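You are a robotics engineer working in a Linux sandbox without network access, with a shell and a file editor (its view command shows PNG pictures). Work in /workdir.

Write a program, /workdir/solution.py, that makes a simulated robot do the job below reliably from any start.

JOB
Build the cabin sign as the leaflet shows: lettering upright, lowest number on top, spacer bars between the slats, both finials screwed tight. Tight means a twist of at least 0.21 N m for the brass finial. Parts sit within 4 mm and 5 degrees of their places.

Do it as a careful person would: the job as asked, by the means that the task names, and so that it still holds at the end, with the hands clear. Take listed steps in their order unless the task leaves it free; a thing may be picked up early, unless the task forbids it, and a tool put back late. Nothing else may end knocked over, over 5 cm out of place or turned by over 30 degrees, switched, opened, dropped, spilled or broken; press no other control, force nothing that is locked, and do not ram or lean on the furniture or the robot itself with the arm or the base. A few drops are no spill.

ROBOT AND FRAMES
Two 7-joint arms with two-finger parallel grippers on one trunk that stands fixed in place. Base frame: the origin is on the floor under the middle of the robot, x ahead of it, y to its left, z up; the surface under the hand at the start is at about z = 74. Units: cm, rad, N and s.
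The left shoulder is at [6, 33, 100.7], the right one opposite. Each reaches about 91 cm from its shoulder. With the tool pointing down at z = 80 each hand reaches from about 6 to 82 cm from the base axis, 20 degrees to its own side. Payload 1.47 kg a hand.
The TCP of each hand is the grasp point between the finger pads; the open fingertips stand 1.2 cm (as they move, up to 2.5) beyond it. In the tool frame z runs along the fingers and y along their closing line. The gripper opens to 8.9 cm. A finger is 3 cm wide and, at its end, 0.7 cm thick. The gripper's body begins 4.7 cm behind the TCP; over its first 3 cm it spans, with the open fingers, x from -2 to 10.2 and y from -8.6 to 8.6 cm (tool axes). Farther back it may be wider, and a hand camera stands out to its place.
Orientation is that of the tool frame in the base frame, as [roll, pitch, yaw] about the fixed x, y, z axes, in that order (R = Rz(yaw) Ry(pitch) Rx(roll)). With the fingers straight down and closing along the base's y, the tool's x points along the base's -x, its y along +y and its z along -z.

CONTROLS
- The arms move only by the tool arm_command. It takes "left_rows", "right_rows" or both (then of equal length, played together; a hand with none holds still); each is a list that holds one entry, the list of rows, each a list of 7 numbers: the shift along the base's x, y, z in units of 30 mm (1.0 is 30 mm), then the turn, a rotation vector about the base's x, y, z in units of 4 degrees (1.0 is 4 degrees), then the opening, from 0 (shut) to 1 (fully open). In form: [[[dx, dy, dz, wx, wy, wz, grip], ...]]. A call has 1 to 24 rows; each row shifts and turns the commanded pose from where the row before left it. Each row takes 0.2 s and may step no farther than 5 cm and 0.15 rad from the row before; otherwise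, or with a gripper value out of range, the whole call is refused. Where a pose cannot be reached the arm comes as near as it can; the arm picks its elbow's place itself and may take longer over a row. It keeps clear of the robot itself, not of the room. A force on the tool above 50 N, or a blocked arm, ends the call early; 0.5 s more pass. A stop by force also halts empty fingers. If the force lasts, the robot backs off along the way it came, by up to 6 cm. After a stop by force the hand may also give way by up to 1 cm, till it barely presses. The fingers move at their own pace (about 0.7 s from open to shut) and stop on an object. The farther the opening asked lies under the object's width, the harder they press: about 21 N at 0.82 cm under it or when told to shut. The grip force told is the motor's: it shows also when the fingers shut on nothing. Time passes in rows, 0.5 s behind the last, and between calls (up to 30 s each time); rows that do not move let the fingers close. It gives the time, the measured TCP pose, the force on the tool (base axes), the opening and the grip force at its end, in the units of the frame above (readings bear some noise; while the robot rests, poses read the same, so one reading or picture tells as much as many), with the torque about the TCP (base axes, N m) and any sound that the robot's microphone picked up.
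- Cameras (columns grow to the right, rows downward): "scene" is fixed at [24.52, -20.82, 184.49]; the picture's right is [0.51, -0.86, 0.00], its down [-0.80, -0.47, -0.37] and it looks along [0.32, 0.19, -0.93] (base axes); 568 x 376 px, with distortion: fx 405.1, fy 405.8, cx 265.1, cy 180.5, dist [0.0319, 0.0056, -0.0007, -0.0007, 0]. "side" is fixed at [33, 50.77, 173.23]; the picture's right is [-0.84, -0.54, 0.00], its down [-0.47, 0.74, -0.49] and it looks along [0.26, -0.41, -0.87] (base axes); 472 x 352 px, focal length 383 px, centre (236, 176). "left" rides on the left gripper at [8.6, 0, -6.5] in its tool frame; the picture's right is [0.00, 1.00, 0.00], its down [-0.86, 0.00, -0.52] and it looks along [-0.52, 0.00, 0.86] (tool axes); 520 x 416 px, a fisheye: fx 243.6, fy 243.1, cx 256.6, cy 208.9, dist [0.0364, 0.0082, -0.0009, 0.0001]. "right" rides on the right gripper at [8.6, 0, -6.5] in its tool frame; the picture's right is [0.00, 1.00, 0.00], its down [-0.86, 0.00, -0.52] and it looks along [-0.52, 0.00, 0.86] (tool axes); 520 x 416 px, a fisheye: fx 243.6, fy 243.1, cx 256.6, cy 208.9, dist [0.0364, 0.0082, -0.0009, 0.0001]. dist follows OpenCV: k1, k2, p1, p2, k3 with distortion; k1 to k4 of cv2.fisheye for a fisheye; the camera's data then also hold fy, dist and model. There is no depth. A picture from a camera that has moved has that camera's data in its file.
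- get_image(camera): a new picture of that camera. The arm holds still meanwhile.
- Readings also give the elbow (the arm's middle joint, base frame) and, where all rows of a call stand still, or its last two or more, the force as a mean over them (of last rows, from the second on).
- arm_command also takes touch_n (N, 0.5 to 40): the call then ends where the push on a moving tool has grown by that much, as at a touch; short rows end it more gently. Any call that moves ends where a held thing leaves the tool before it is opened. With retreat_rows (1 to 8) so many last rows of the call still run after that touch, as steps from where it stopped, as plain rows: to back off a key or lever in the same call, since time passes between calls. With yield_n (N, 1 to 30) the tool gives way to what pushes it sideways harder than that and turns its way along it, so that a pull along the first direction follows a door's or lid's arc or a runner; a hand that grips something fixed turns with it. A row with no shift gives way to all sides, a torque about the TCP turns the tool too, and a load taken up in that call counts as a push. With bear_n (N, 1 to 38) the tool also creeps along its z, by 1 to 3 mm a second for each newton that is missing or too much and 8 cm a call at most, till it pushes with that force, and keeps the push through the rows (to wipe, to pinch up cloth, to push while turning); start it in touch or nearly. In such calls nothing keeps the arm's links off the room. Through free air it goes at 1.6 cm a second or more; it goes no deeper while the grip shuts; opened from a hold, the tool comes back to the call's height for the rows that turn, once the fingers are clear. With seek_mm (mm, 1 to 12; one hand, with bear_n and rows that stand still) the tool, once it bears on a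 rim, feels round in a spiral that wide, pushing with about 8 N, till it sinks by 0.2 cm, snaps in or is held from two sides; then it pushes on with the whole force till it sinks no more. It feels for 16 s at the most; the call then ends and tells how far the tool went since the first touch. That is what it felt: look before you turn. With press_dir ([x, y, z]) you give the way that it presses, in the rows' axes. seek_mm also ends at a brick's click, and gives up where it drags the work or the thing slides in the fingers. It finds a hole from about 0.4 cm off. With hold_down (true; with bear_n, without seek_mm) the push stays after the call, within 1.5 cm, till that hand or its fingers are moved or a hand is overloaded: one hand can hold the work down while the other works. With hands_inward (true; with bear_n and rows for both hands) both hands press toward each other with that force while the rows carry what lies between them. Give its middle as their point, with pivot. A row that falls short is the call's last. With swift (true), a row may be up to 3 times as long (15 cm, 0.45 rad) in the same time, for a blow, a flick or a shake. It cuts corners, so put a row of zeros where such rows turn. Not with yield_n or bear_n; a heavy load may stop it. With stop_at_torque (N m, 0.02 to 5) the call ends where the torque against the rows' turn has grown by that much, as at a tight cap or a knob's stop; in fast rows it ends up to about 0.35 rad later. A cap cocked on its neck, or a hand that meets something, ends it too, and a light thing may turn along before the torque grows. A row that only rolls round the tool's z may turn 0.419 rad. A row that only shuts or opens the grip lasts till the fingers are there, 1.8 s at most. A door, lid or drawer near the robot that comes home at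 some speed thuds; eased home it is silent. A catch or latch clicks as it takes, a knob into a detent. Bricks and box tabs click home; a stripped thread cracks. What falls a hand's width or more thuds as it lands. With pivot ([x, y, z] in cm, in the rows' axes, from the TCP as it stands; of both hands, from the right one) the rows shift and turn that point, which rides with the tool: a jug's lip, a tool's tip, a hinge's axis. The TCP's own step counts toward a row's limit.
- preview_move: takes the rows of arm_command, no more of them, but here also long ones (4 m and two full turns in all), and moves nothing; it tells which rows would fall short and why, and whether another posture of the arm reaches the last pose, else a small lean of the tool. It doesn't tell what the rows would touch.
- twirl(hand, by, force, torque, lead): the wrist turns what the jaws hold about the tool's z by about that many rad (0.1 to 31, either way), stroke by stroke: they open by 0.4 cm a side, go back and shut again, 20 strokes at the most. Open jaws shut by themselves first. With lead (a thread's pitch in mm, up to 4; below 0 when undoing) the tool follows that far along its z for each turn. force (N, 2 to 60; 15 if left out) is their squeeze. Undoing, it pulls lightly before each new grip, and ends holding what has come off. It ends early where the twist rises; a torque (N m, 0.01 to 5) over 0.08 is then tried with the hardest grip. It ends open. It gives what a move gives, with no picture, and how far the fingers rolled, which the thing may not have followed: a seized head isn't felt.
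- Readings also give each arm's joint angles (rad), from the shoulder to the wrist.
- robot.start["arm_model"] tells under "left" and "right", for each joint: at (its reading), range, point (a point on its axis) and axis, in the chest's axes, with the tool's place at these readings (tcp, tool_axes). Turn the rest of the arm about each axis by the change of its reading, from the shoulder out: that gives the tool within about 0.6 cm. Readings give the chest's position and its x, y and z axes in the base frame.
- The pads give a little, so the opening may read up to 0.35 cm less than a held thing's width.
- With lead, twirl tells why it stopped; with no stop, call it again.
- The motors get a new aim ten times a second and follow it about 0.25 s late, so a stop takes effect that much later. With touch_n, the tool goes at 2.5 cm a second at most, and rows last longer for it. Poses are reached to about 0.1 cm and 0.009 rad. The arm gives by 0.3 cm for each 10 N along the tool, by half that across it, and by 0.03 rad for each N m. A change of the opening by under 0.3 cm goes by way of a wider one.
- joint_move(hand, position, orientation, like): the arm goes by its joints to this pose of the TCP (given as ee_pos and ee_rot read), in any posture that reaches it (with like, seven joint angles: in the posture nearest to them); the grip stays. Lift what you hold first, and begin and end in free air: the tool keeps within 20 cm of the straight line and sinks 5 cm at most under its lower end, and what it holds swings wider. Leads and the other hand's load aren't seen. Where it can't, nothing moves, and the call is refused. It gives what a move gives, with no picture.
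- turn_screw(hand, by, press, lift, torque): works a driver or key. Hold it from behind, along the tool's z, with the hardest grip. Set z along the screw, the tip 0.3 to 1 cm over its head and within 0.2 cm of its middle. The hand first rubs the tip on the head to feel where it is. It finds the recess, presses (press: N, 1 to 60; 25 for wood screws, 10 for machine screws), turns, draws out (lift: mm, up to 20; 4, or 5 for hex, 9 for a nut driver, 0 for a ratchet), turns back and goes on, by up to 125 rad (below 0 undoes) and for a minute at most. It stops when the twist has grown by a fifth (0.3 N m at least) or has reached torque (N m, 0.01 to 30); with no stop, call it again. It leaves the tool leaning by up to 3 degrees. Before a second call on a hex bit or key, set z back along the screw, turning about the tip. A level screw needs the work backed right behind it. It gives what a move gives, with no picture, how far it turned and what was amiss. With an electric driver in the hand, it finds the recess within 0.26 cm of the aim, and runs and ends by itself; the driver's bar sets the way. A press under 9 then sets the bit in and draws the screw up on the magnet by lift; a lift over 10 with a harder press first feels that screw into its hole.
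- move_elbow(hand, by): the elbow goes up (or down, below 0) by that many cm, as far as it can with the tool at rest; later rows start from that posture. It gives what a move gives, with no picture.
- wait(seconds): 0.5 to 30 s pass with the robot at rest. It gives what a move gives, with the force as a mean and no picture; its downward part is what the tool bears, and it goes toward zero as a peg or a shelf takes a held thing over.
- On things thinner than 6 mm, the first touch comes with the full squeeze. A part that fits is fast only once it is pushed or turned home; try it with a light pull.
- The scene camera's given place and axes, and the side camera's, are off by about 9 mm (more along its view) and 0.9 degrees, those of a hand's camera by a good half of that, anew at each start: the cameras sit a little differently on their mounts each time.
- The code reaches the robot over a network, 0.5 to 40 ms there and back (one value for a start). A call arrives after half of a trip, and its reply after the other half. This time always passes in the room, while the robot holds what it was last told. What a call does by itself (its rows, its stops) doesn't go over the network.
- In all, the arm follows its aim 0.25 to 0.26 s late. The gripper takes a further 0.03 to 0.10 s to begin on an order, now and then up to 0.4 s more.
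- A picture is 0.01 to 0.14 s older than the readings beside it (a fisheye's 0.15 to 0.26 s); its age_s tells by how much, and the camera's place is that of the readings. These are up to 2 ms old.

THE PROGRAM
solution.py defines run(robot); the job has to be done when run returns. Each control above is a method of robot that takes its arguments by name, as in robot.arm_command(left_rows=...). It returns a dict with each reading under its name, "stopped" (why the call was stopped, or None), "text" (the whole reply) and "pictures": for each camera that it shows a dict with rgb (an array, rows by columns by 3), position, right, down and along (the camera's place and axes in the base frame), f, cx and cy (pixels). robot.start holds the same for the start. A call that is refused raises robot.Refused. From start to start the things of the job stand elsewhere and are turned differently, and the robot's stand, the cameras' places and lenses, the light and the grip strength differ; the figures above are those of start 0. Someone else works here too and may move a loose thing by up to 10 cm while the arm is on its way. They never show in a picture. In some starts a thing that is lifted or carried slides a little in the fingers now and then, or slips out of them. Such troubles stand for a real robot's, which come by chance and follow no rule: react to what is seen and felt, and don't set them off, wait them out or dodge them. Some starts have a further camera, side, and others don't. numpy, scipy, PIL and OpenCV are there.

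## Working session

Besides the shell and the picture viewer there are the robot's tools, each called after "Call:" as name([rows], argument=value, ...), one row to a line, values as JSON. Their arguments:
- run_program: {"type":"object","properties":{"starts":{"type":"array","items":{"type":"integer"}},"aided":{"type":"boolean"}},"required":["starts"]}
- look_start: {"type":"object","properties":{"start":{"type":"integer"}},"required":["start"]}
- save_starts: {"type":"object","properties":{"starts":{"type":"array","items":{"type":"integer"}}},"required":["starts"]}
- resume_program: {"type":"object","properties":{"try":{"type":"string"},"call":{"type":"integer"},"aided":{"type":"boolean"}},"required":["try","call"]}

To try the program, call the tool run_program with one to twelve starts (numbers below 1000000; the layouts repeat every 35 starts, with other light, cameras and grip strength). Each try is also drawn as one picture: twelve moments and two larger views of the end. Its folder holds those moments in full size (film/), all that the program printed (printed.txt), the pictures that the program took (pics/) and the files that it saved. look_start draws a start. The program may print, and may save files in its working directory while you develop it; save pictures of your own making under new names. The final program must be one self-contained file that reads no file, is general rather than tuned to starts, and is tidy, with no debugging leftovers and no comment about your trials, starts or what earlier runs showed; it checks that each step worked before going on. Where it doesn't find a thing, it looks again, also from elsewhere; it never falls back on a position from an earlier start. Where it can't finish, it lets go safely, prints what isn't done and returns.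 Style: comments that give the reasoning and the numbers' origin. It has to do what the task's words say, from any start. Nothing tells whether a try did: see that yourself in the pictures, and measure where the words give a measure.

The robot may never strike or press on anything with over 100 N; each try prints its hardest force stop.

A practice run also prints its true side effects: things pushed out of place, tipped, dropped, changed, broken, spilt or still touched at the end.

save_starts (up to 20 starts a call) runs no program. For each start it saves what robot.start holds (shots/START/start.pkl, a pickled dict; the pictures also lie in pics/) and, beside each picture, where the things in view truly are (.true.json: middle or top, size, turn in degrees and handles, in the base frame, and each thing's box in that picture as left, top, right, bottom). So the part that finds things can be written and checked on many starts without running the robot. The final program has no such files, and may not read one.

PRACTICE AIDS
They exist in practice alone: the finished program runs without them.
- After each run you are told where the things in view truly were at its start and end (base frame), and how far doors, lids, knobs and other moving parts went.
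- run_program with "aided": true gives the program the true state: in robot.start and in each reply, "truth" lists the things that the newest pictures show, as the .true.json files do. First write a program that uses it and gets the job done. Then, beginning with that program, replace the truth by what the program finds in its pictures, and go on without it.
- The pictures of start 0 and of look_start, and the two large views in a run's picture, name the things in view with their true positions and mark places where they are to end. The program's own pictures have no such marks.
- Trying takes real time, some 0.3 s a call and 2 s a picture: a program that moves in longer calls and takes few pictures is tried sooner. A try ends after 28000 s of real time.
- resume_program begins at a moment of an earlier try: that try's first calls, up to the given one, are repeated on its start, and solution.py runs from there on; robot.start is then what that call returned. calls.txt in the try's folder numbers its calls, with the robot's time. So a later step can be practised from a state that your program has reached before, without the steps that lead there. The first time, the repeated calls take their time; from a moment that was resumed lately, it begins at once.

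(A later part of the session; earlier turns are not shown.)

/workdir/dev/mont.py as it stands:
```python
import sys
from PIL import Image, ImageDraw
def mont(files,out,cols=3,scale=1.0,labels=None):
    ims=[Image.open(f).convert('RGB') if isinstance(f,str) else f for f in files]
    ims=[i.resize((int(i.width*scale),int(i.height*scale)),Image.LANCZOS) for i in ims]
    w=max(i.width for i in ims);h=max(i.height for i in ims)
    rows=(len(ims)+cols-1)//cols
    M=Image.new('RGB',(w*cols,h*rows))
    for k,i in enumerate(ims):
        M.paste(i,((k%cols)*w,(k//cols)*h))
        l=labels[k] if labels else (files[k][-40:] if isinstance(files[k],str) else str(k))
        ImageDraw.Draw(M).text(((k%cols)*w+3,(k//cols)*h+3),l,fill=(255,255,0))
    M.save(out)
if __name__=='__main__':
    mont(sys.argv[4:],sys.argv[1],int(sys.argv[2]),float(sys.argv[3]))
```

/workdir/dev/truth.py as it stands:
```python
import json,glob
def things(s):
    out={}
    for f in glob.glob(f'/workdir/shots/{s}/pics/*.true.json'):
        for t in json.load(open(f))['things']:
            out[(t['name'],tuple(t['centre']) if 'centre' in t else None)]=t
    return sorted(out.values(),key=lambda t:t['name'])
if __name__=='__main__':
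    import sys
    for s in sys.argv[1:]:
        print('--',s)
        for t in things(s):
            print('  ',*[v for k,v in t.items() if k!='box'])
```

```bash
cd /workdir/runs/003_start3; ls . pics film; cut -c1-420 printed.txt; head -20 calls.txt | cut -c1-200
```

```text
.:
calls.txt
film
film.png
fin.pkl
hole.pkl
leaf0.pkl
leaf1.pkl
leaf2.pkl
leaf3.pkl
leaf4.pkl
pics
plinth.pkl
post1.pkl
post2.pkl
printed.txt
rail.pkl
slats.pkl
solution.py

film:
00_0s.png
01_5s.png
02_5s.png
03_12s.png
04_12s.png
05_17s.png
06_17s.png
07_23s.png
08_23s.png
09_29s.png
10_29s.png
11_34s.png

pics:
000_left.json
000_left.png
000_right.json
000_right.png
000_scene.json
000_scene.png
000_side.json
000_side.png
004_left.json
004_left.png
006_left.json
006_left.png
008_left.json
008_left.png
011_left.json
011_left.png
013_left.json
013_left.png
017_left.json
017_left.png
019_left.json
019_left.png
024_right.json
024_right.png
026_right.json
026_right.png
029_right.json
029_right.png
031_right.json
031_right.png
033_right.json
033_right.png
/workdir/runs/003_start3 ['Refused', 'start']
[{'name': 'sign plinth', 'centre': [32.4, -6.9, 75.8], 'size': [34.0, 11.0, 3.6], 'yaw': -98.0, 'tilt': 0, 'foot_top_z': [74.0, 77.6]}, {'name': 'grooved post', 'centre': [60.4, -32.1, 75.7], 'size': [3.4, 3.4, 22.6], 'yaw': 3.0, 'tilt': 90, 'foot_top_z': [74.0, 77.4]}, {'name': 'grooved post', 'centre': [56.3, -9.6, 75.7], 'size': [3.4, 3.4, 22.6], 'yaw': 86.0, 'tilt': 90, 'foot_top_z': [74.0, 77.4]}, {'name': 'blue
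2.0779194831848145 clock: 1.6
left_ee_pos: [40.03, 24.96, 99.92]
left_ee_rot: [-3.14, 0.0, -3.141]
left_contact_force: [0.5, -0.8, 0.1]
left_moment: [0.02, 0.0, -0.01]
left_finger_gap: 8.88
left_grasp_force: 0.0
left_joint angles: [0.623, -0.456, -0.337, 2.36, -0.154, 1.22, -2.77]
left_elbow: [0.03, 39.32, 129.28]
right_ee_pos: [38.54, -25.65, 110.11]
right_ee_rot: [-3.142, 0.002, 3.142]
right_contact_force: [0.0, -0.1, -0.4]
right_moment: [0.02, 0.03, -0.04]
right_finger_gap: 8.9
right_grasp_force: 0.0
right_joint angles: [1.312, -0.731, -0.705, 2.084, -0.45, 1.646, -2.433]
right_elbow: [5.15, -49.74, 125.32]
left joints allow a turn about the tool's z of: [1.396, -6.283]
chest position: [0.0, -0.02, 100.7]
chest axes: [[1.0, 0.0, 0.0], [0.0, 1.0, 0.0001], [0.0, -0.0001, 1.0]] dict_keys([]) (array([ 0.03, -0.04, -0.08]), array([-0.002, -0.   ,  0.001]))
(array([-9.97, -5.45,  3.16]), array([-1.089, -0.003,  1.323]))
(array([-9.65, -5.23,  3.29]), array([-1.089, -0.004,  1.325]))
(array([-9.6 , -5.57,  3.06]), array([-1.089, -0.003,  1.323]))
(array([-9.91, -5.11,  3.06]), array([-1.089, -0.004,  1.325]))
(array([-9.92, -5.54,  3.09]), array([-1.089, -0.003,  1.323]))
STOP stopped in row 5 (left hand): the force on the tool passed its limit at 50 N (the readings are from after the stop); the commanded pose is now the measured one
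(array([ 0.  , -0.27, -0.1 ]), array([-0.002,  0.   , -0.002]))
0.5180537700653076 {'stopped': None, 'text': 'right hand would fall short: row 1 (row 1: joint 7 at its end (1 is at the shoulder); short by 20.6 cm and 0.0 rad; no clear posture reaches the last pose from here)', 'right hand would fall short': 'row 1 (row 1: joint 7 at its end (1 is at the shoulder); short by 20.6 cm and 0.0 rad; no clear posture reaches the last pose from here)', 'truth': [{'name': 'sign plinth', '
{'stopped': None, 'text': 'right hand would fall short: row 1, 2 (row 1: joint 2, 7 at its end (1 is at the shoulder); short by 0.2 cm and 0.995 rad; another posture of the arm reaches the last pose)', 'right hand would fall short': 'row 1, 2 (row 1: joint 2, 7 at its end (1 is at the shoulder); short by 0.2 cm and 0.995 rad; another posture of the arm reaches the last pose)', 'truth': [{'name': 'sign plinth', 'centr
{'stopped': None, 'text': 'every row is in reach', 'every row is in reach': '', 'truth': [{'name': 'sign plinth', 'centre': [32.4, -6.9, 75.8], 'size': [34.0, 11.0, 3.6], 'yaw': -98.0, 'tilt': 0, 'foot_top_z': [74.0, 77.6]}, {'name': 'grooved post', 'centre': [60.4, -32.1, 75.7], 'size': [3.4, 3.4, 22.6], 'yaw': 3.0, 'tilt': 90, 'foot_top_z': [74.0, 77.4]}, {'name': 'grooved post', 'centre': [56.3, -9.6, 75.7], 'size
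1 1.6 s arm_command
2 5.1 s arm_command
3 5.1 s get_image
4 6.8 s arm_command
5 6.8 s get_image
6 9.3 s arm_command
7 9.4 s get_image
8 11.7 s arm_command
9 11.7 s get_image
10 13.8 s arm_command
11 13.8 s get_image
12 15.6 s arm_command
13 17.1 s arm_command
14 17.1 s get_image
15 21.1 s arm_command
16 21.1 s get_image
17 23.0 s arm_command
18 24.5 s arm_command
19 25.9 s arm_command
20 25.9 s get_image
```

```bash
cd /workdir/runs/003_start3/pics; python3 /workdir/dev/mont.py /workdir/tmp/a.png 3 1.25 004_left.png 008_left.png 017_left.png 019_left.png 024_right.png 026_right.png 029_right.png 031_right.png 033_right.png
```

```text
(no output)
```

View /workdir/tmp/a.png

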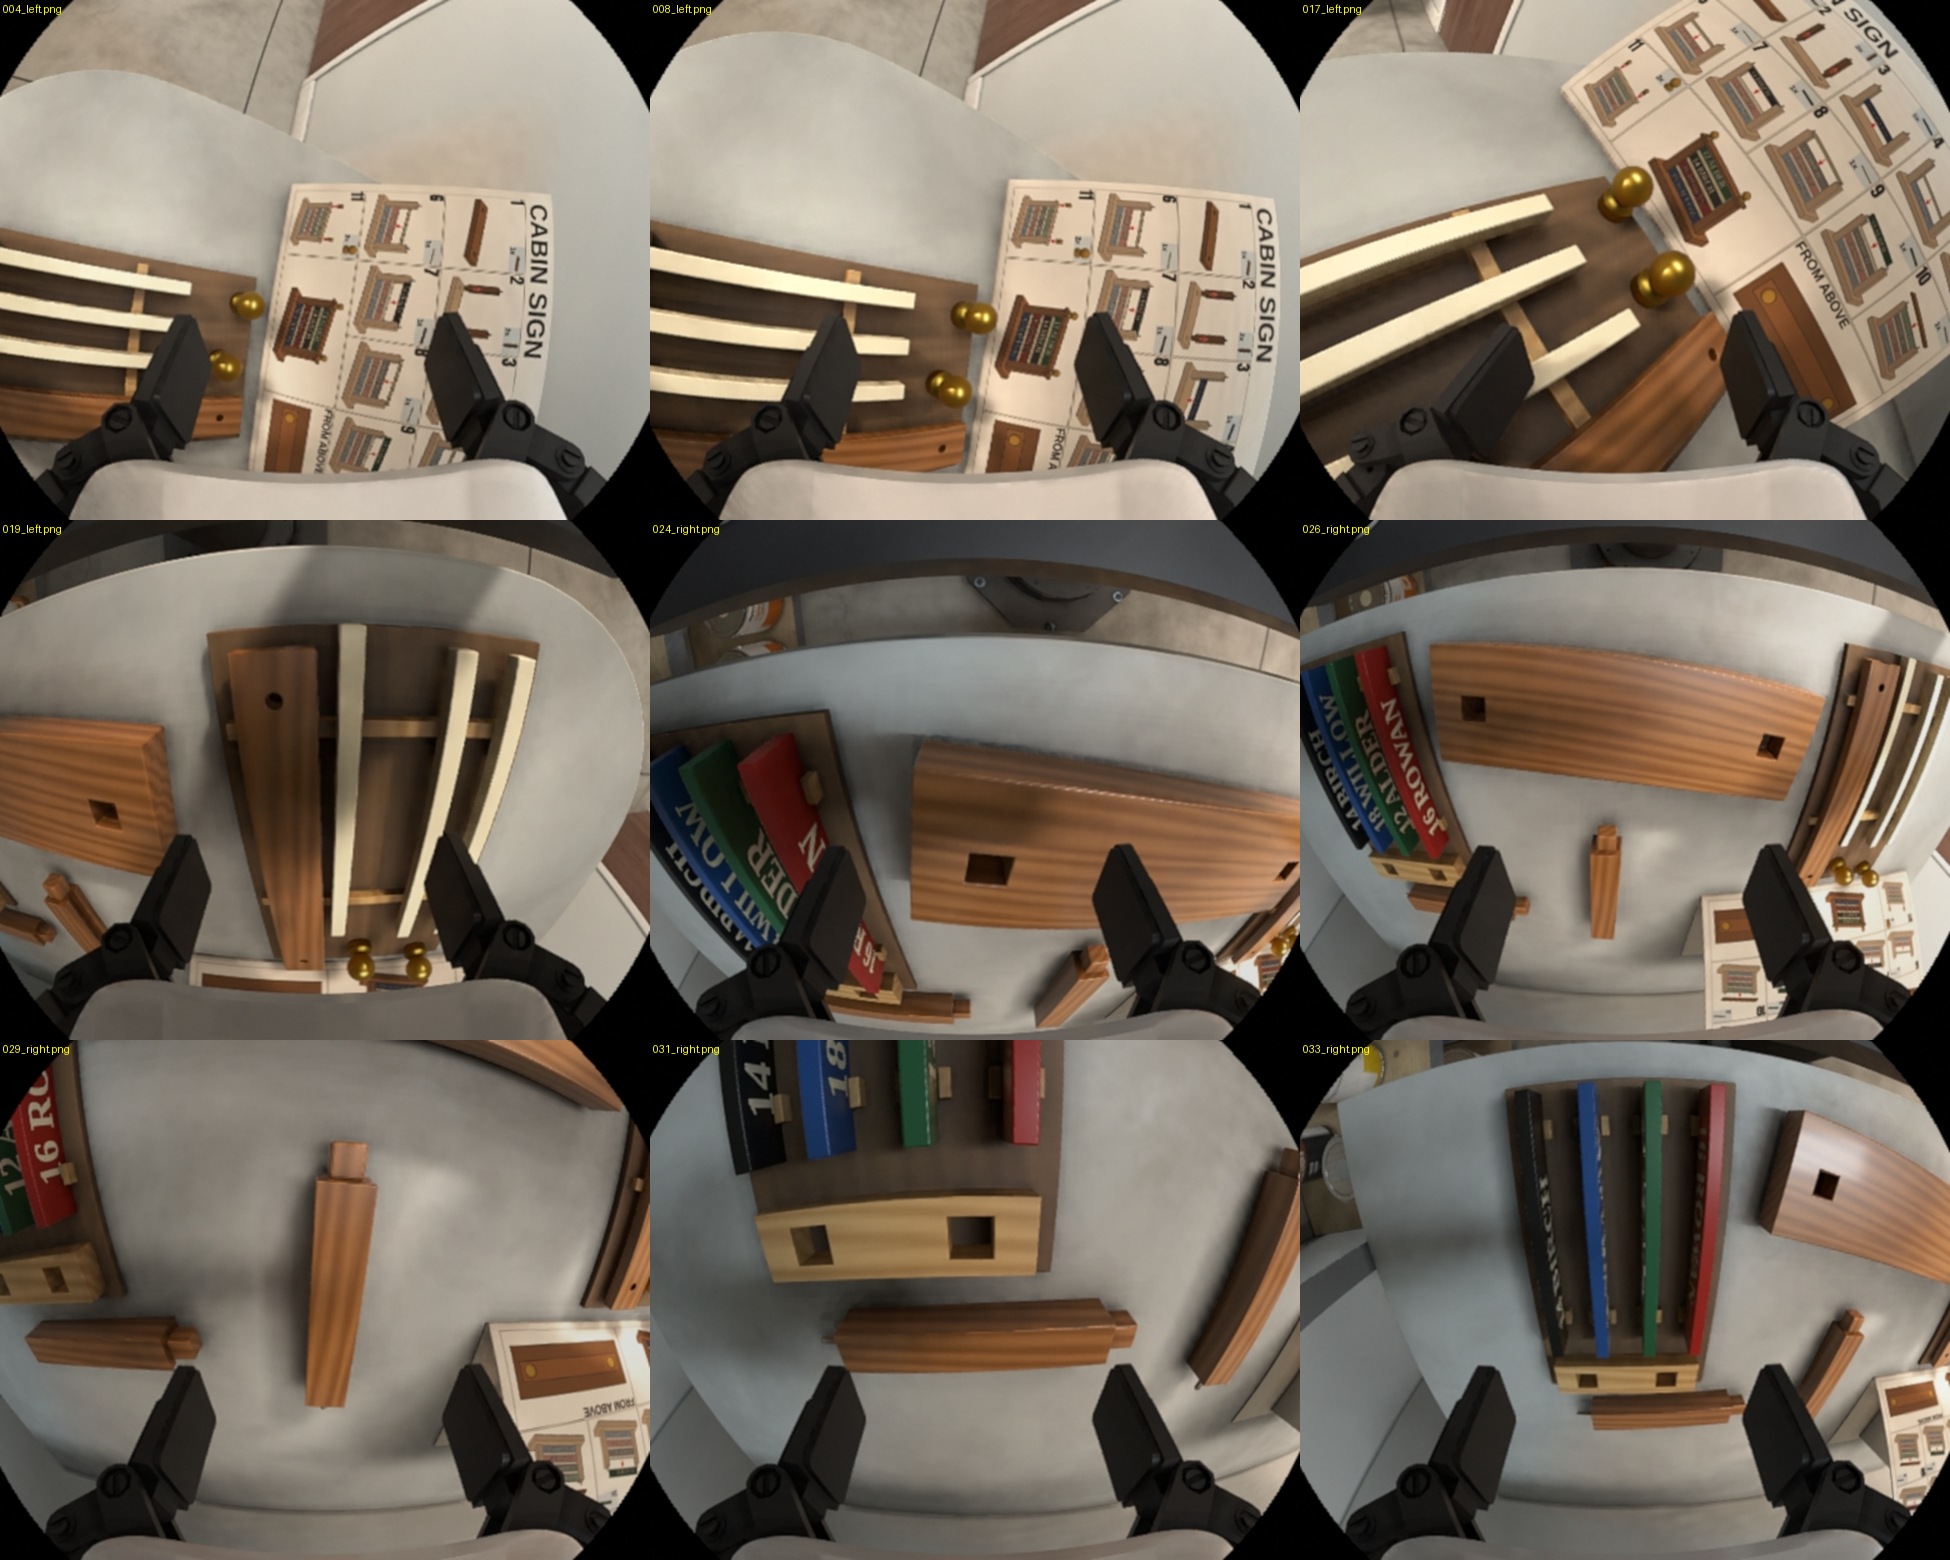

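```bash
cd /workdir; pip list 2>/dev/null | head -50; cat > tmp/t.py <<'E'
import pickle,numpy as np,glob
from scipy.spatial.transform import Rotation as Rot
np.set_printoptions(precision=3,suppress=True,linewidth=200)
def rel(d,s):
    c=d['pictures'][s]; p=np.array(d[s+'_ee_pos']);R=Rot.from_euler('xyz',d[s+'_ee_rot']).as_matrix()
    return R.T@(c['position']-p),R.T@c['along'],R.T@c['right']
for k in list(range(8)):
    d=pickle.load(open(f'shots/{k}/start.pkl','rb'))
    for s in['left','right']:
        c=d['pictures'][s]
        print(k,s,*rel(d,s)[:2],c['f'],c['cx'],c['cy'],c['rgb'].shape,d[s+'_ee_pos'],d[s+'_joint angles'])
for f in sorted(glob.glob('runs/003_start3/*.pkl')):
    d=pickle.load(open(f,'rb')); s=list(d['pictures'])[0]
    try: print(f,s,*rel(d,s))
    except Exception as e: print(d.keys(), d['text'], {k:v for k,v in d['pictures'][s].items() if k!='rgb'}); break
E
python3 tmp/t.py
```

```text
0 left [ 8.59   0.019 -6.46 ] [-0.517 -0.002  0.856] 243.6 256.6 208.9 (416, 520, 3) [42.5, 18.29, 104.86] [0.682, -0.302, -0.258, 2.105, -0.079, 1.33, -2.688]
0 right [ 8.75  -0.042 -6.48 ] [-0.517 -0.002  0.856] 243.6 256.6 208.9 (416, 520, 3) [44.46, -12.78, 99.16] [0.728, -0.134, -0.232, 2.114, -0.033, 1.159, -2.63]
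1 left [ 8.61   0.002 -6.47 ] [-0.517  0.     0.856] 243.6 256.6 208.9 (416, 520, 3) [42.55, 18.15, 107.18] [0.679, -0.295, -0.248, 2.033, -0.073, 1.396, -2.688]
1 right [ 8.72 -0.02 -6.47] [-0.517 -0.     0.856] 243.6 256.6 208.9 (416, 520, 3) [42.49, -18.34, 102.64] [1.422, -0.483, -0.862, 2.15, -0.372, 1.337, -2.431]
2 left [ 8.63 -0.   -6.47] [-0.516  0.     0.857] 243.6 256.6 208.9 (416, 520, 3) [40.58, 22.23, 102.8] [1.189, -0.552, -0.71, 2.238, -0.358, 1.354, -2.506]
2 right [ 8.67   0.131 -6.44 ] [-0.517  0.     0.856] 243.6 256.6 208.9 (416, 520, 3) [44.97, -10.91, 104.97] [0.543, -0.106, -0.026, 1.922, -0.003, 1.326, -2.623]
3 left [ 8.65  -0.029 -6.46 ] [-0.517  0.001  0.856] 243.6 256.6 208.9 (416, 520, 3) [37.71, 10.57, 109.5] [0.761, -0.302, -0.12, 1.981, -0.037, 1.461, -2.491]
3 right [ 8.657  0.146 -6.487] [-0.517 -0.001  0.856] 243.6 256.6 208.9 (416, 520, 3) [38.55, -25.64, 110.11] [1.311, -0.731, -0.705, 2.084, -0.45, 1.648, -2.431]
4 left [ 8.63  -0.006 -6.48 ] [-0.518  0.003  0.856] 243.6 256.6 208.9 (416, 520, 3) [40.22, 22.94, 110.09] [0.627, -0.422, -0.262, 2.051, -0.106, 1.499, -2.747]
4 right [ 8.67  -0.112 -6.46 ] [-0.518  0.001  0.856] 243.6 256.6 208.9 (416, 520, 3) [42.1, -19.23, 102.94] [1.41, -0.52, -0.85, 2.162, -0.393, 1.358, -2.424]
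5 left [ 8.62 -0.03 -6.49] [-0.517 -0.001  0.856] 243.6 256.6 208.9 (416, 520, 3) [32.84, 62.71, 103.97] [-0.981, -0.269, 0.129, 2.107, 0.035, 1.3, 2.276]
5 right [ 8.67  0.09 -6.49] [-0.517 -0.     0.856] 243.6 256.6 208.9 (416, 520, 3) [43.45, -15.95, 100.06] [1.452, -0.37, -0.904, 2.162, -0.307, 1.23, -2.456]
6 left [ 8.65   0.008 -6.46 ] [-0.517 -0.002  0.856] 243.6 256.6 208.9 (416, 520, 3) [40.58, 22.24, 109.09] [1.648, -0.798, -0.867, 2.025, -0.581, 1.681, -2.255]
6 right [ 8.52   0.071 -6.48 ] [-0.518 -0.     0.856] 243.6 256.6 208.9 (416, 520, 3) [45.41, -8.99, 104.77] [0.492, -0.061, 0.054, 1.878, 0.003, 1.325, -2.597]
7 left [ 8.62   0.031 -6.46 ] [-0.518  0.001  0.856] 243.6 256.6 208.9 (416, 520, 3) [50.04, 19.52, 99.34] [0.276, -0.045, 0.021, 2.016, 0.002, 1.171, -2.845]
7 right [ 8.63  -0.119 -6.49 ] [-0.518  0.001  0.855] 243.6 256.6 208.9 (416, 520, 3) [41.79, -19.92, 103.59] [1.398, -0.546, -0.836, 2.159, -0.403, 1.386, -2.423]
dict_keys(['stopped', 'text', 'taken', 'truth', 'pictures']) taken {'position': array([39.11, 24.31, 89.32]), 'right': array([ 0.659, -0.525,  0.538]), 'down': array([-0.296, -0.839, -0.457]), 'along': array([ 0.692,  0.142, -0.708]), 'f': 243.6, 'cx': 256.6, 'cy': 208.9, 'fy': 243.1, 'dist': array([ 0.036,  0.008, -0.001,  0.   ]), 'model': 'fisheye', 'age_s': 0.261}
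```

```bash
cd /workdir; mkdir -p src; cat > src/a_geom.py <<'E'
import itertools

import cv2
import numpy as np
from scipy import ndimage
from scipy.spatial.transform import Rotation

# --------------------------------------------------------------------------------------
# Poses: 4 x 4 matrices, lengths in cm, angles in rad.
# --------------------------------------------------------------------------------------
X, Y, Z = np.eye(3)
DEG = np.pi / 180


def norm(v):
    return np.linalg.norm(v, axis=-1)


def unit(v):
    v = np.asarray(v, float)
    return v / np.maximum(norm(v), 1e-12)[..., None]


def wrap(angle, period=2 * np.pi):
    return (angle + period / 2) % period - period / 2


def rot(vector):
    return Rotation.from_rotvec(vector).as_matrix()


def rotvec(matrix):
    return Rotation.from_matrix(matrix).as_rotvec()


def pose(point=(0, 0, 0), turn=np.eye(3)):
    T = np.eye(4)
    T[:3, :3], T[:3, 3] = turn, point
    return T


def inv(T):
    return pose(-T[:3, :3].T @ T[:3, 3], T[:3, :3].T)


def carry(T, points):
    """Points given in the frame T, in the frame that T is given in."""
    return np.asarray(points, float) @ T[:3, :3].T + T[:3, 3]


def shifted(T, by):
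    return pose(T[:3, 3] + by, T[:3, :3])


def axes(z, x):
    """The rotation with this z axis whose x axis is nearest to x."""
    z = unit(z)
    x = unit(x - z * np.dot(x, z))
    return np.column_stack([x, np.cross(z, x), z])


def heading(angle):
    return np.array([np.cos(angle), np.sin(angle), 0.0])


def yaw_of(vector):
    return np.arctan2(vector[1], vector[0])


def apart(A, B):
    """Distance and angle between two poses."""
    return norm(A[:3, 3] - B[:3, 3]), norm(rotvec(A[:3, :3] @ B[:3, :3].T))


def between(A, B, share):
    turn = rot(share * rotvec(B[:3, :3] @ A[:3, :3].T)) @ A[:3, :3]
    return pose(A[:3, 3] + share * (B[:3, 3] - A[:3, 3]), turn)


def skew(v):
    """Cross-product matrices of an array of vectors."""
    return np.cross(np.eye(3), np.asarray(v)[..., None, :])

E
cat > src/b_kin.py <<'E'

# --------------------------------------------------------------------------------------
# Kinematics of one arm, from robot.start["arm_model"].
# --------------------------------------------------------------------------------------
class Chain:
    def __init__(self, model, chest):
        self.at = np.array(model["at"])
        self.low, self.high = np.array(model["range"]).T
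        self.points = carry(chest, model["point"])
        self.axes = unit(np.array(model["axis"]) @ chest[:3, :3].T)
        self.tool = chest @ pose(model["tcp"], rot(rotvec(np.array(model["tool_axes"]).T)))
        self.shoulder = self.points[0]
        self.cross = skew(self.axes)

    def forward(self, q):
        """For N postures: the tool poses, and a point on each joint's axis and that axis."""
        change = np.atleast_2d(q) - self.at
        n = len(change)
        R, t = np.tile(np.eye(3), (n, 1, 1)), np.zeros((n, 3))
        points, ways = np.empty((n, 7, 3)), np.empty((n, 7, 3))
        for j, K in enumerate(self.cross):
            points[:, j], ways[:, j] = R @ self.points[j] + t, R @ self.axes[j]
            a = change[:, j, None, None]
            R = R @ (np.eye(3) + np.sin(a) * K + (1 - np.cos(a)) * (K @ K))
            t = points[:, j] - R @ self.points[j]
        T = np.tile(np.eye(4), (n, 1, 1))
        T[:, :3, :3], T[:, :3, 3] = R @ self.tool[:3, :3], R @ self.tool[:3, 3] + t
        return T, points, ways

    def solve(self, goals, seeds=None):
        """Postures for N tool poses, and which of them reach their pose.

        Joint 3 stays as in the seed (0 by default: elbow on top), which leaves six joints
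        for damped Newton steps. Seeded postures are not wrapped, so that they stay on the
        seed's side of the joints' ends."""
        goals = np.reshape(goals, (-1, 4, 4))
        if seeds is None:
            q = np.tile([0.0, 0.2, 0.0, 1.6, 0.0, 1.3, 0.0], (len(goals), 1))
            wrist = goals[:, :3, 3] - 25.0 * goals[:, :3, 2] - self.shoulder
            q[:, 0] = np.arctan2(wrist[:, 1], wrist[:, 0]) * np.sign(self.axes[0, 2])
            T, _, ways = self.forward(q)
            x, wanted = T[:, :3, 0], goals[:, :3, 0]
            q[:, 6] = np.arctan2((np.cross(x, wanted) * ways[:, 6]).sum(1), (x * wanted).sum(1))
        else:
            q = np.array(np.broadcast_to(seeds, (len(goals), 7)))
        lever = 25.0  # cm that weigh as much as a radian: about the length of the hand
        miss = np.full(len(q), np.inf)
        for _ in range(24):
            busy = miss > 0.005
            if not busy.any():
                break
            T, points, ways = self.forward(q[busy])
            turn = rotvec(goals[busy, :3, :3] @ T[:, :3, :3].transpose(0, 2, 1))
            error = np.hstack([goals[busy, :3, 3] - T[:, :3, 3], lever * turn])
            J = np.concatenate([np.cross(ways, T[:, None, :3, 3] - points), lever * ways], 2)
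            J[:, 2] = 0
            miss[busy] = norm(error)
            damping = (0.05 + 0.5 * miss[busy])[:, None, None] * np.eye(7)
            step = np.linalg.solve(J @ J.transpose(0, 2, 1) + damping, J @ error[..., None])
            q[busy] += step[..., 0] / np.maximum(1, np.abs(step).max(1) / 0.6)
        if seeds is None:
            q[:, ::2] = wrap(q[:, ::2])
        return q, miss < 0.05

    def room(self, q):
        """The least distance of any joint from its ends, per posture."""
        return np.minimum(q - self.low, self.high - q).min(-1)

E
cat > dev/rec.py <<'E'

# ---- DEV ONLY: recorder ----
import pickle as _pickle, time as _time
class Recorder:
    def __init__(s,robot):
        s._r=robot; s.start=robot.start; s.Refused=robot.Refused; s._f=open('log.pkl','wb'); s.n=0
        s._w('start',{},robot.start,0)
    def _w(s,*a):
        _pickle.dump(a,s._f); s._f.flush()
    def note(s,tag,val=None): s._w('note',{'tag':tag},val,0)
    def __getattr__(s,name):
        f=getattr(s._r,name)
        def g(**kw):
            t=_time.time()
            try: d=f(**kw)
            except s.Refused as e:
                s._w(name,kw,{'refused':str(e)},_time.time()-t); raise
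            s.n+=1
            s._w(name,kw,d,_time.time()-t); return d
        return g
E
cat > dev/xarm.py <<'E'
np.set_printoptions(precision=3,suppress=True,linewidth=200)
MOUNT=pose([8.6,0,-6.5],np.column_stack([[0,1,0],[-.856,0,-.517],[-.517,0,.856]]))
class XArm:
    def __init__(s,robot,side):
        s.r=robot; s.side=side; st=robot.start
        s.ch=Chain(st['arm_model'][side],pose(st['chest position'],np.array(st['chest axes']).T))
        s.read(st); s.C=s.T.copy(); s.g=1.0
    def read(s,d):
        s.d=d; s.T=pose(d[s.side+'_ee_pos'],Rotation.from_euler('xyz',d[s.side+'_ee_rot']).as_matrix()); s.q=np.array(d[s.side+'_joint angles'])
        s.F=np.array(d[s.side+'_contact_force']); s.M=np.array(d[s.side+'_moment']); s.gap=d[s.side+'_finger_gap']
    def move(s,T=None,g=None,v=4.0,w=0.14,still=0,**kw):
        T=s.C if T is None else T
        if g is not None: s.g=g
        dp=T[:3,3]-s.C[:3,3]; rv=rotvec(T[:3,:3]@s.C[:3,:3].T)
        n=max(1,int(np.ceil(max(norm(dp)/v,norm(rv)/w))))
        rows=[[*(dp/n/3),*(np.degrees(rv)/n/4),s.g]]*n+[[0]*6+[s.g]]*still
        rows=[[float(a) for a in r] for r in rows]
        for i in range(0,len(rows),24):
            d=s.r.arm_command(**{s.side+'_rows':[rows[i:i+24]]},**kw); s.read(d)
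            if d['stopped']:
                print('STOP',d['stopped'],s.T[:3,3],s.F); s.C=s.T.copy(); return d
        s.C=T
        e=apart(T,s.T)
        if e[0]>.5 or e[1]>.03: print('SHORT',e,s.q); s.C=s.T.copy()
        return d
    def by(s,d,**kw): return s.move(shifted(s.C,np.array(d,float)),**kw)
    def jm(s,T):
        q,ok=s.ch.solve(T)
        if not ok[0] or s.ch.room(q)[0]<.03: print('NOIK',q,ok); return False
        try: d=s.r.joint_move(hand=s.side,position=T[:3,3].tolist(),orientation=Rotation.from_matrix(T[:3,:3]).as_euler('xyz').tolist(),like=q[0].tolist())
        except s.r.Refused as e: print('REFUSED',e); return False
        s.read(d); s.C=T if not d['stopped'] else s.T.copy()
        print('jm',d['stopped'],np.round(apart(T,s.T),3),s.q-q[0],d['clock']); return True
    def pic(s,tag):
        s.r.note(tag); return s.r.get_image(camera=s.side)
    def view(s,tgt,along,dist,up):
        a=unit(along); A=axes(a,np.cross(a,up))
        return pose(np.array(tgt)-a*dist,A)@inv(MOUNT)
def down(p,yaw): return pose(p,axes(-Z,heading(yaw*DEG)))
E
cat > tmp/x.py <<'E'
def run(robot):
    robot=Recorder(robot)
    L=XArm(robot,'left');R=XArm(robot,'right')
    # start 6: plinth 63,8 yaw 73; standing post 42,-5; rail 42,17
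    L.jm(down([45,45,108],0))
    R.by([0,0,6])
    for k,(p,y) in enumerate([([50,-25,105],0),([45,-25,100],-90),([40,-20,104],-120),([42,-9,101],-90),([40,-5,101],-170),([43,-5,101],0),([42,-3,101],90),([42,2,102],90),([58,-6,101],0),([58,-6,84],0),([60,-8,84],-60),([60,-4,84],60),([60,-4,94],30),([60,-20,100],0),([66,-22,86],0),([55,-24,90],-90),([40,-24,92],-90),([45,-35,105],0)]):
        if R.jm(down(p,y)): R.pic('r%d'%k)
    for k,(p,y) in enumerate([([55,40,100],0),([68,42,88],90),([66,40,86],150),([48,30,88],90),([46,30,83],0),([50,25,95],-90),([65,21,86],0),([64,22,84],90),([50,35,105],0)]):
        if L.jm(down(p,y)): L.pic('l%d'%k)
    # follower drift
    for d in ([10,0,0],[0,-15,0],[-15,0,0],[0,25,0],[0,0,0],[5,-10,0]):
        L.by(d,still=2); print(L.q, L.T[:3,3]-L.C[:3,3], L.ch.forward(L.q)[0][0,:3,3]-L.T[:3,3])
    print(L.d['text'])
E
cat src/a_geom.py src/b_kin.py dev/rec.py dev/xarm.py tmp/x.py > solution.py; python3 dev/truth.py 6; python3 - <<'E'
import pickle,time
exec(open('/workdir/solution.py').read())
class Rb: start=pickle.load(open('/workdir/shots/6/start.pkl','rb'))
for side in('left','right'):
    A=XArm(Rb,side)
    print(A.ch.forward(A.q)[0][0]-A.T)
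    G=[down([x,y,z],a) for x in(35,50,65) for y in(-10,20) for z in(80,100) for a in(0,90,170,-100)]
    t=time.time();q,ok=A.ch.solve(np.array(G));print(time.time()-t,ok.astype(int)); print(q[:4])
E
```

```text
-- 6
   black name slat [52.3, -29.6, 76.6] [24.3, 1.2, 3.6] -180.0 0 [74.8, 78.4]
   blue name slat [52.3, -25.0, 76.6] [24.3, 1.2, 3.6] -180.0 0 [74.8, 78.4]
   brass finial [68.1, 45.4, 76.9] [2.9, 2.9, 4.2] 73.0 0 [74.8, 79.0]
   brass finial [68.8, 38.3, 76.9] [2.9, 2.9, 4.2] 90.0 0 [74.8, 79.0]
   green name slat [52.3, -20.4, 76.6] [24.3, 1.2, 3.6] -180.0 0 [74.8, 78.4]
   grooved post [42.5, -4.9, 85.3] [3.4, 3.4, 22.6] -86.0 0 [74.0, 96.6]
   grooved post [79.3, -25.0, 75.7] [3.4, 3.4, 22.6] -165.0 90 [74.0, 77.4]
   red name slat [52.3, -15.8, 76.6] [24.3, 1.2, 3.6] -180.0 0 [74.8, 78.4]
   sign plinth [63.4, 8.1, 75.8] [34.0, 11.0, 3.6] 73.0 0 [74.0, 77.6]
   slat board [55.8, -22.7, 75.5] [19.0, 33.0, 3.0] -90.0 0 [74.0, 77.0]
   spacer bar [52.3, 45.5, 76.2] [24.3, 1.2, 1.2] -180.0 0 [75.6, 76.8]
   spacer bar [52.3, 41.9, 76.2] [24.3, 1.2, 1.2] -180.0 0 [75.6, 76.8]
   spacer bar [52.3, 38.3, 76.2] [24.3, 1.2, 1.2] -180.0 0 [75.6, 76.8]
   spacer board [55.8, 38.3, 74.8] [19.0, 33.0, 1.6] -90.0 0 [74.0, 75.6]
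   top rail [42.3, 16.6, 75.5] [31.0, 4.2, 1.2] -102.0 3 [74.0, 76.9]
[[-0.     0.002 -0.    -0.038]
 [ 0.002  0.    -0.001 -0.034]
 [ 0.    -0.001 -0.     0.023]
 [ 0.     0.     0.     0.   ]]
0.01421356201171875 [1 1 1 1 1 1 1 1 1 1 1 1 1 1 1 1 1 1 1 1 1 1 1 1 1 1 1 1 1 1 1 1 0 0 0 0 0 0 0 0 1 1 1 1 1 1 1 1]
[[ 0.977  0.397  0.     2.038 -0.     0.707  0.977]
 [ 0.978  0.397  0.     2.038 -0.     0.707  2.548]
 [ 0.978  0.397  0.     2.038 -0.     0.707 -2.339]
 [ 0.978  0.397  0.     2.038 -0.     0.707 -0.768]]
[[ 0.    -0.    -0.    -0.012]
 [-0.    -0.     0.     0.055]
 [ 0.     0.    -0.    -0.023]
 [ 0.     0.     0.     0.   ]]
0.010656595230102539 [1 1 1 1 1 1 1 1 1 1 1 1 1 1 1 1 1 1 1 1 1 1 1 1 1 1 1 1 0 0 0 0 1 1 1 1 1 1 1 1 0 0 0 0 0 0 0 0]
[[ 0.67  -0.005  0.     2.605  0.     0.542  0.67 ]
 [ 0.67  -0.005  0.     2.605  0.     0.542 -0.9  ]
 [ 0.67  -0.005  0.     2.605  0.     0.542 -2.297]
 [ 0.67  -0.005  0.     2.605  0.     0.542  2.416]]
```

Call:
run_program(starts=[6])

```text
start 6: the program ran to its end; ended at 79 s after 62 calls; force stops 0; side effects: none; picture: runs/004_start6/film.png
truly, at the start (base frame, cm): sign plinth middle [63.4, 8.1, 75.8], turned 73.0 degrees; grooved post middle [42.5, -4.9, 85.3], turned -86.0 degrees; grooved post middle [79.3, -25.0, 75.7], turned -165.0 degrees; blue name slat middle [52.3, -25.0, 76.6], turned -180.0 degrees; spacer bar middle [52.3, 45.5, 76.2], turned -180.0 degrees; red name slat middle [52.3, -15.8, 76.6], turned -180.0 degrees; spacer bar middle [52.3, 41.9, 76.2], turned -180.0 degrees; black name slat middle [52.3, -29.6, 76.6], turned -180.0 degrees; spacer bar middle [52.3, 38.3, 76.2], turned -180.0 degrees; green name slat middle [52.3, -20.4, 76.6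], turned -180.0 degrees; top rail middle [42.3, 16.6, 75.5], turned -102.0 degrees; brass finial middle [68.1, 45.4, 76.9], turned 73.0 degrees; brass finial middle [68.8, 38.3, 76.9], turned 90.0 degrees; slat board middle [55.8, -22.7, 75.5], turned -90.0 degrees; spacer board middle [55.8, 38.3, 74.8], turned -90.0 degrees
truly, at the end (base frame, cm): sign plinth middle [63.4, 8.1, 75.8], turned 73.0 degrees; grooved post middle [42.5, -4.9, 85.3], turned -86.0 degrees; grooved post middle [79.3, -25.0, 75.7], turned -165.0 degrees; blue name slat middle [52.3, -25.0, 76.6], turned -180.0 degrees; spacer bar middle [52.3, 45.5, 76.2], turned -180.0 degrees; red name slat middle [52.3, -15.8, 76.6], turned -180.0 degrees; spacer bar middle [52.3, 41.9, 76.2], turned -180.0 degrees; black name slat middle [52.3, -29.6, 76.6], turned -180.0 degrees; spacer bar middle [52.3, 38.3, 76.2], turned -180.0 degrees; green name slat middle [52.3, -20.4, 76.6], turned -180.0 degrees; top rail middle [42.3, 16.6, 75.5], turned -102.0 degrees; brass finial middle [68.1, 45.4, 76.9], turned 73.0 degrees; brass finial middle [68.8, 38.3, 76.9], turned 90.0 degrees; spacer board middle [55.8, 38.3, 74.8], turned -90.0 degrees; slat board middle [55.8, -22.7, 75.5], turned -90.0 degrees; green plaque middle [27.1, -65.0, 95.7], turned -180.0 degrees
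ne [0.099 0.003] [ 0.003  0.004 -0.002 -0.005  0.003  0.003 -0.   ] 39.5
jm None [0.065 0.003] [ 0.011  0.    -0.014 -0.003  0.012  0.005 -0.008] 41.4
jm None [0.071 0.   ] [ 0.055 -0.002 -0.058  0.001  0.01   0.    -0.007] 43.9
jm None [0.09 0.  ] [ 0.011  0.004 -0.007 -0.003 -0.003 -0.001  0.004] 45.9
jm None [0.073 0.006] [ 0.007  0.001 -0.005 -0.002  0.002 -0.     0.004] 48.8
jm None [0.086 0.003] [-0.072 -0.     0.073  0.003 -0.003  0.     0.002] 50.0
jm None [0.082 0.006] [-0.001  0.002  0.    -0.004  0.005  0.004 -0.008] 52.5
jm None [0.059 0.004] [ 0.039 -0.002 -0.049  0.     0.03   0.    -0.015] 54.4
jm None [0.067 0.004] [-0.117 -0.003  0.117  0.002  0.009 -0.001 -0.01 ] 56.1
jm None [0.037 0.003] [-0.099 -0.     0.099 -0.001  0.002  0.006 -0.002] 58.6
jm None [0.032 0.003] [-0.133 -0.002  0.131  0.002  0.007 -0.001 -0.009] 60.9
jm None [0.085 0.002] [ 0.005  0.002 -0.007 -0.001  0.003  0.    -0.004] 63.4
jm None [0.066 0.002] [ 0.009 -0.001 -0.012  0.001  0.009  0.001 -0.007] 65.9
jm None [0.078 0.006] [-0.025 -0.005  0.021  0.007  0.002 -0.004  0.   ] 68.7
[-0.061  0.209  0.026  1.545 -0.007  1.384 -0.03 ] [-0.03  0.04 -0.02] [-0.048  0.091  0.025]
[ 0.129  0.272  0.133  1.464 -0.038  1.405  0.265] [ 0.05 -0.1  -0.11] [-0.046 -0.015  0.069]
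[ 0.147 -0.237  0.155  2.054  0.037  1.321  0.293] [-0.05  0.06 -0.16] [-0.029  0.005 -0.042]
[-0.066 -0.251 -0.206  2.061 -0.052  1.325 -0.25 ] [-0.07  0.05 -0.05] [-0.038 -0.02  -0.023]
[-0.066 -0.251 -0.206  2.061 -0.052  1.325 -0.25 ] [-0.07  0.03 -0.04] [-0.038  0.    -0.033]
[ 0.028 -0.133 -0.07   1.948 -0.01   1.323 -0.033] [ 0.04  0.04 -0.01] [-0.002  0.07   0.017]
clock: 78.6
left_ee_pos: [50.04, 35.04, 104.99]
left_ee_rot: [-3.14, -0.002, 0.004]
left_contact_force: [-0.5, -0.6, 0.7]
left_mean force: [0.53, -0.37, -0.17]
left_moment: [-0.01, -0.01, -0.01]
left_finger_gap: 8.88
left_grasp_force: 0.1
left_joint angles: [0.028, -0.133, -0.07, 1.948, -0.01, 1.323, -0.033]
left_elbow: [7.63, 33.27, 130.42]
right_ee_pos: [45.07, -34.98, 105.0]
right_ee_rot: [-3.14, -0.002, 0.003]
right_contact_force: [1.0, -0.2, -0.3]
right_mean force: [-0.02, -0.12, -0.55]
right_moment: [-0.03, 0.04, -0.02]
right_finger_gap: 8.88
right_grasp_force: 0.2
right_joint angles: [-0.045, -0.298, -0.005, 2.108, 0.0, 1.332, -0.054]
right_elbow: [2.17, -32.96, 129.81]
left joints allow a turn about the tool's z of: [2.967, -3.142]
chest position: [-0.01, 0.01, 100.7]
chest axes: [[1.0, 0.0, 0.0], [0.0, 1.0, 0.0], [0.0, 0.0, 1.0]]
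```

```bash
cd /workdir; ls runs; cut -c1-200 runs/*start6/printed.txt
```

```text
003_start3
004_start6
jm None [0.055 0.003] [ 0.01  -0.005 -0.009  0.005 -0.003 -0.005  0.005] 3.0
jm None [0.03  0.003] [ 0.025 -0.    -0.021 -0.001 -0.003  0.     0.002] 7.7
jm None [0.036 0.003] [-0.045 -0.     0.042 -0.001  0.014  0.001 -0.01 ] 10.2
jm None [0.071 0.006] [-0.018 -0.002  0.017 -0.001  0.003 -0.001  0.002] 11.7
jm None [0.139 0.004] [-0.03  -0.004  0.028  0.002  0.003 -0.002 -0.005] 13.5
jm None [0.091 0.004] [ 0.003 -0.002 -0.003  0.003 -0.002 -0.002 -0.003] 19.6
jm None [0.068 0.003] [-0.129 -0.     0.124 -0.001  0.009  0.001 -0.009] 24.7
jm None [0.07  0.002] [-0.141  0.     0.141 -0.003  0.003  0.004  0.   ] 27.1
jm None [0.047 0.003] [-0.178  0.006  0.187 -0.004 -0.016  0.004  0.013] 28.1
jm None [0.058 0.004] [ 0.033  0.002 -0.044 -0.007  0.019  0.007 -0.015] 30.2
jm None [0.046 0.006] [ 0.026  0.004 -0.031 -0.008  0.021  0.007 -0.018] 31.5
jm None [0.04  0.003] [ 0.005 -0.    -0.005  0.001  0.007 -0.001 -0.008] 33.3
jm None [0.071 0.004] [-0.016  0.004  0.023 -0.005 -0.017  0.004  0.008] 36.3
jm None [0.068 0.005] [-0.003 -0.001  0.007 -0.003 -0.009  0.003  0.008] 37.8
jm None [0.099 0.003] [ 0.003  0.004 -0.002 -0.005  0.003  0.003 -0.   ] 39.5
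jm None [0.065 0.003] [ 0.011  0.    -0.014 -0.003  0.012  0.005 -0.008] 41.4
jm None [0.071 0.   ] [ 0.055 -0.002 -0.058  0.001  0.01   0.    -0.007] 43.9
jm None [0.09 0.  ] [ 0.011  0.004 -0.007 -0.003 -0.003 -0.001  0.004] 45.9
jm None [0.073 0.006] [ 0.007  0.001 -0.005 -0.002  0.002 -0.     0.004] 48.8
jm None [0.086 0.003] [-0.072 -0.     0.073  0.003 -0.003  0.     0.002] 50.0
jm None [0.082 0.006] [-0.001  0.002  0.    -0.004  0.005  0.004 -0.008] 52.5
jm None [0.059 0.004] [ 0.039 -0.002 -0.049  0.     0.03   0.    -0.015] 54.4
jm None [0.067 0.004] [-0.117 -0.003  0.117  0.002  0.009 -0.001 -0.01 ] 56.1
jm None [0.037 0.003] [-0.099 -0.     0.099 -0.001  0.002  0.006 -0.002] 58.6
jm None [0.032 0.003] [-0.133 -0.002  0.131  0.002  0.007 -0.001 -0.009] 60.9
jm None [0.085 0.002] [ 0.005  0.002 -0.007 -0.001  0.003  0.    -0.004] 63.4
jm None [0.066 0.002] [ 0.009 -0.001 -0.012  0.001  0.009  0.001 -0.007] 65.9
jm None [0.078 0.006] [-0.025 -0.005  0.021  0.007  0.002 -0.004  0.   ] 68.7
[-0.061  0.209  0.026  1.545 -0.007  1.384 -0.03 ] [-0.03  0.04 -0.02] [-0.048  0.091  0.025]
[ 0.129  0.272  0.133  1.464 -0.038  1.405  0.265] [ 0.05 -0.1  -0.11] [-0.046 -0.015  0.069]
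[ 0.147 -0.237  0.155  2.054  0.037  1.321  0.293] [-0.05  0.06 -0.16] [-0.029  0.005 -0.042]
[-0.066 -0.251 -0.206  2.061 -0.052  1.325 -0.25 ] [-0.07  0.05 -0.05] [-0.038 -0.02  -0.023]
[-0.066 -0.251 -0.206  2.061 -0.052  1.325 -0.25 ] [-0.07  0.03 -0.04] [-0.038  0.    -0.033]
[ 0.028 -0.133 -0.07   1.948 -0.01   1.323 -0.033] [ 0.04  0.04 -0.01] [-0.002  0.07   0.017]
clock: 78.6
left_ee_pos: [50.04, 35.04, 104.99]
left_ee_rot: [-3.14, -0.002, 0.004]
left_contact_force: [-0.5, -0.6, 0.7]
left_mean force: [0.53, -0.37, -0.17]
left_moment: [-0.01, -0.01, -0.01]
left_finger_gap: 8.88
left_grasp_force: 0.1
left_joint angles: [0.028, -0.133, -0.07, 1.948, -0.01, 1.323, -0.033]
left_elbow: [7.63, 33.27, 130.42]
right_ee_pos: [45.07, -34.98, 105.0]
right_ee_rot: [-3.14, -0.002, 0.003]
right_contact_force: [1.0, -0.2, -0.3]
right_mean force: [-0.02, -0.12, -0.55]
right_moment: [-0.03, 0.04, -0.02]
right_finger_gap: 8.88
right_grasp_force: 0.2
right_joint angles: [-0.045, -0.298, -0.005, 2.108, 0.0, 1.332, -0.054]
right_elbow: [2.17, -32.96, 129.81]
left joints allow a turn about the tool's z of: [2.967, -3.142]
chest position: [-0.01, 0.01, 100.7]
chest axes: [[1.0, 0.0, 0.0], [0.0, 1.0, 0.0], [0.0, 0.0, 1.0]]
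```

```bash
cd /workdir; cat > dev/logs.py <<'E'
import pickle,glob
def load(run):
    f=open(glob.glob(f'/workdir/runs/{int(run):03d}_*/log.pkl')[0],'rb'); out=[]
    while True:
        try: out.append(pickle.load(f))
        except Exception: return out
def pics(run):
    out={};tag=None;last=None;n=0
    for name,kw,d,t in load(run):
        if name=='note': tag=kw['tag']
        elif name=='get_image':
            out[tag or 'p%d'%n]=(kw['camera'],d['pictures'][kw['camera']],last); tag=None; n+=1
        elif 'left_ee_pos' in d: last=d
    return out
E
cat > tmp/t.py <<'E'
import sys; sys.path.insert(0,'dev')
exec(open('solution.py').read())
from logs import *; from mont import *
P=pics(4)
import collections
tt=collections.defaultdict(list)
for n,kw,d,t in load(4): tt[n].append(t)
print({k:(len(v),round(np.mean(v),2)) for k,v in tt.items()})
for k,(s,c,d) in P.items():
    T=pose(d[s+'_ee_pos'],Rotation.from_euler('xyz',d[s+'_ee_rot']).as_matrix())
    C=pose(c['position'],np.column_stack([c['right'],c['down'],c['along']]))
    E=inv(T)@C@inv(MOUNT); print(k,E[:3,3],rotvec(E[:3,:3]),T[:3,:3]@E[:3,3])
ks=['r3','r4','r6','r7','r9','r10','r14','l1','l2','l4','l6','r16']
mont([Image.fromarray(P[k][1]['rgb']) for k in ks],'tmp/a.png',3,1.2,ks)
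E
python3 tmp/t.py
```

```text
{'start': (1, np.float64(0.0)), 'joint_move': (28, np.float64(1.71)), 'arm_command': (7, np.float64(1.18)), 'note': (27, np.float64(0.0)), 'get_image': (27, np.float64(1.02))}
r0 [ 0.14  -0.057  0.009] [ 0.    -0.     0.002] [ 0.14   0.057 -0.009]
r1 [-0.013 -0.101  0.012] [ 0.001 -0.     0.   ] [ 0.101  0.013 -0.012]
r2 [-0.093 -0.074  0.014] [ 0.001 -0.001  0.001] [ 0.111  0.043 -0.013]
r3 [-0.035 -0.125  0.014] [0.    0.001 0.001] [ 0.125  0.035 -0.014]
r4 [-0.08   0.036  0.019] [-0. -0.  0.] [ 0.072  0.05  -0.019]
r5 [ 0.152 -0.08   0.02 ] [-0.     0.001  0.   ] [ 0.152  0.08  -0.02 ]
r6 [0.061 0.105 0.005] [-0.    -0.001  0.002] [ 0.105  0.061 -0.005]
r7 [ 0.051  0.099 -0.035] [ 0.    -0.001  0.001] [0.099 0.051 0.035]
r8 [ 0.131 -0.054 -0.005] [0.001 0.    0.001] [0.131 0.054 0.005]
r9 [ 0.138 -0.08  -0.013] [-0.  0.  0.] [0.138 0.08  0.013]
r10 [ 0.062 -0.146  0.007] [0.001 0.    0.   ] [ 0.157  0.02  -0.007]
r11 [0.133 0.058 0.006] [-0.001 -0.001  0.002] [ 0.116  0.087 -0.007]
r12 [ 0.151 -0.02   0.006] [-0.001 -0.     0.001] [ 0.121  0.093 -0.006]
r13 [ 0.128 -0.054  0.014] [-0.     0.     0.001] [ 0.128  0.054 -0.014]
r14 [ 0.15  -0.057  0.027] [-0.     0.     0.001] [ 0.15   0.057 -0.027]
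r15 [-0.016 -0.124  0.007] [0.    0.001 0.001] [ 0.124  0.016 -0.007]
r16 [-0.035 -0.132  0.007] [-0.     0.001  0.   ] [ 0.132  0.035 -0.007]
r17 [ 0.132 -0.054  0.005] [ 0.001 -0.     0.001] [ 0.132  0.053 -0.005]
l0 [-0.007 -0.01   0.041] [-0.    -0.     0.001] [-0.007  0.01  -0.041]
l1 [ 0.025 -0.022  0.013] [ 0.    -0.     0.001] [-0.022  0.025 -0.013]
l2 [ 0.069 -0.023  0.047] [-0.001 -0.     0.002] [-0.071  0.014 -0.047]
l3 [ 0.037 -0.019  0.022] [-0.001 -0.001  0.001] [-0.018  0.037 -0.022]
l4 [0.007 0.007 0.058] [ 0.    -0.001  0.001] [ 0.007 -0.007 -0.058]
l5 [0.049 0.038 0.027] [ 0.    -0.     0.001] [-0.038 -0.049 -0.027]
l6 [ 0.011 -0.026  0.057] [-0.     0.001  0.   ] [ 0.011  0.026 -0.057]
l7 [ 0.037 -0.006  0.036] [-0. -0.  0.] [-0.006  0.037 -0.036]
l8 [-0.01  -0.026  0.038] [ 0.001 -0.001  0.002] [-0.01   0.026 -0.038]
```

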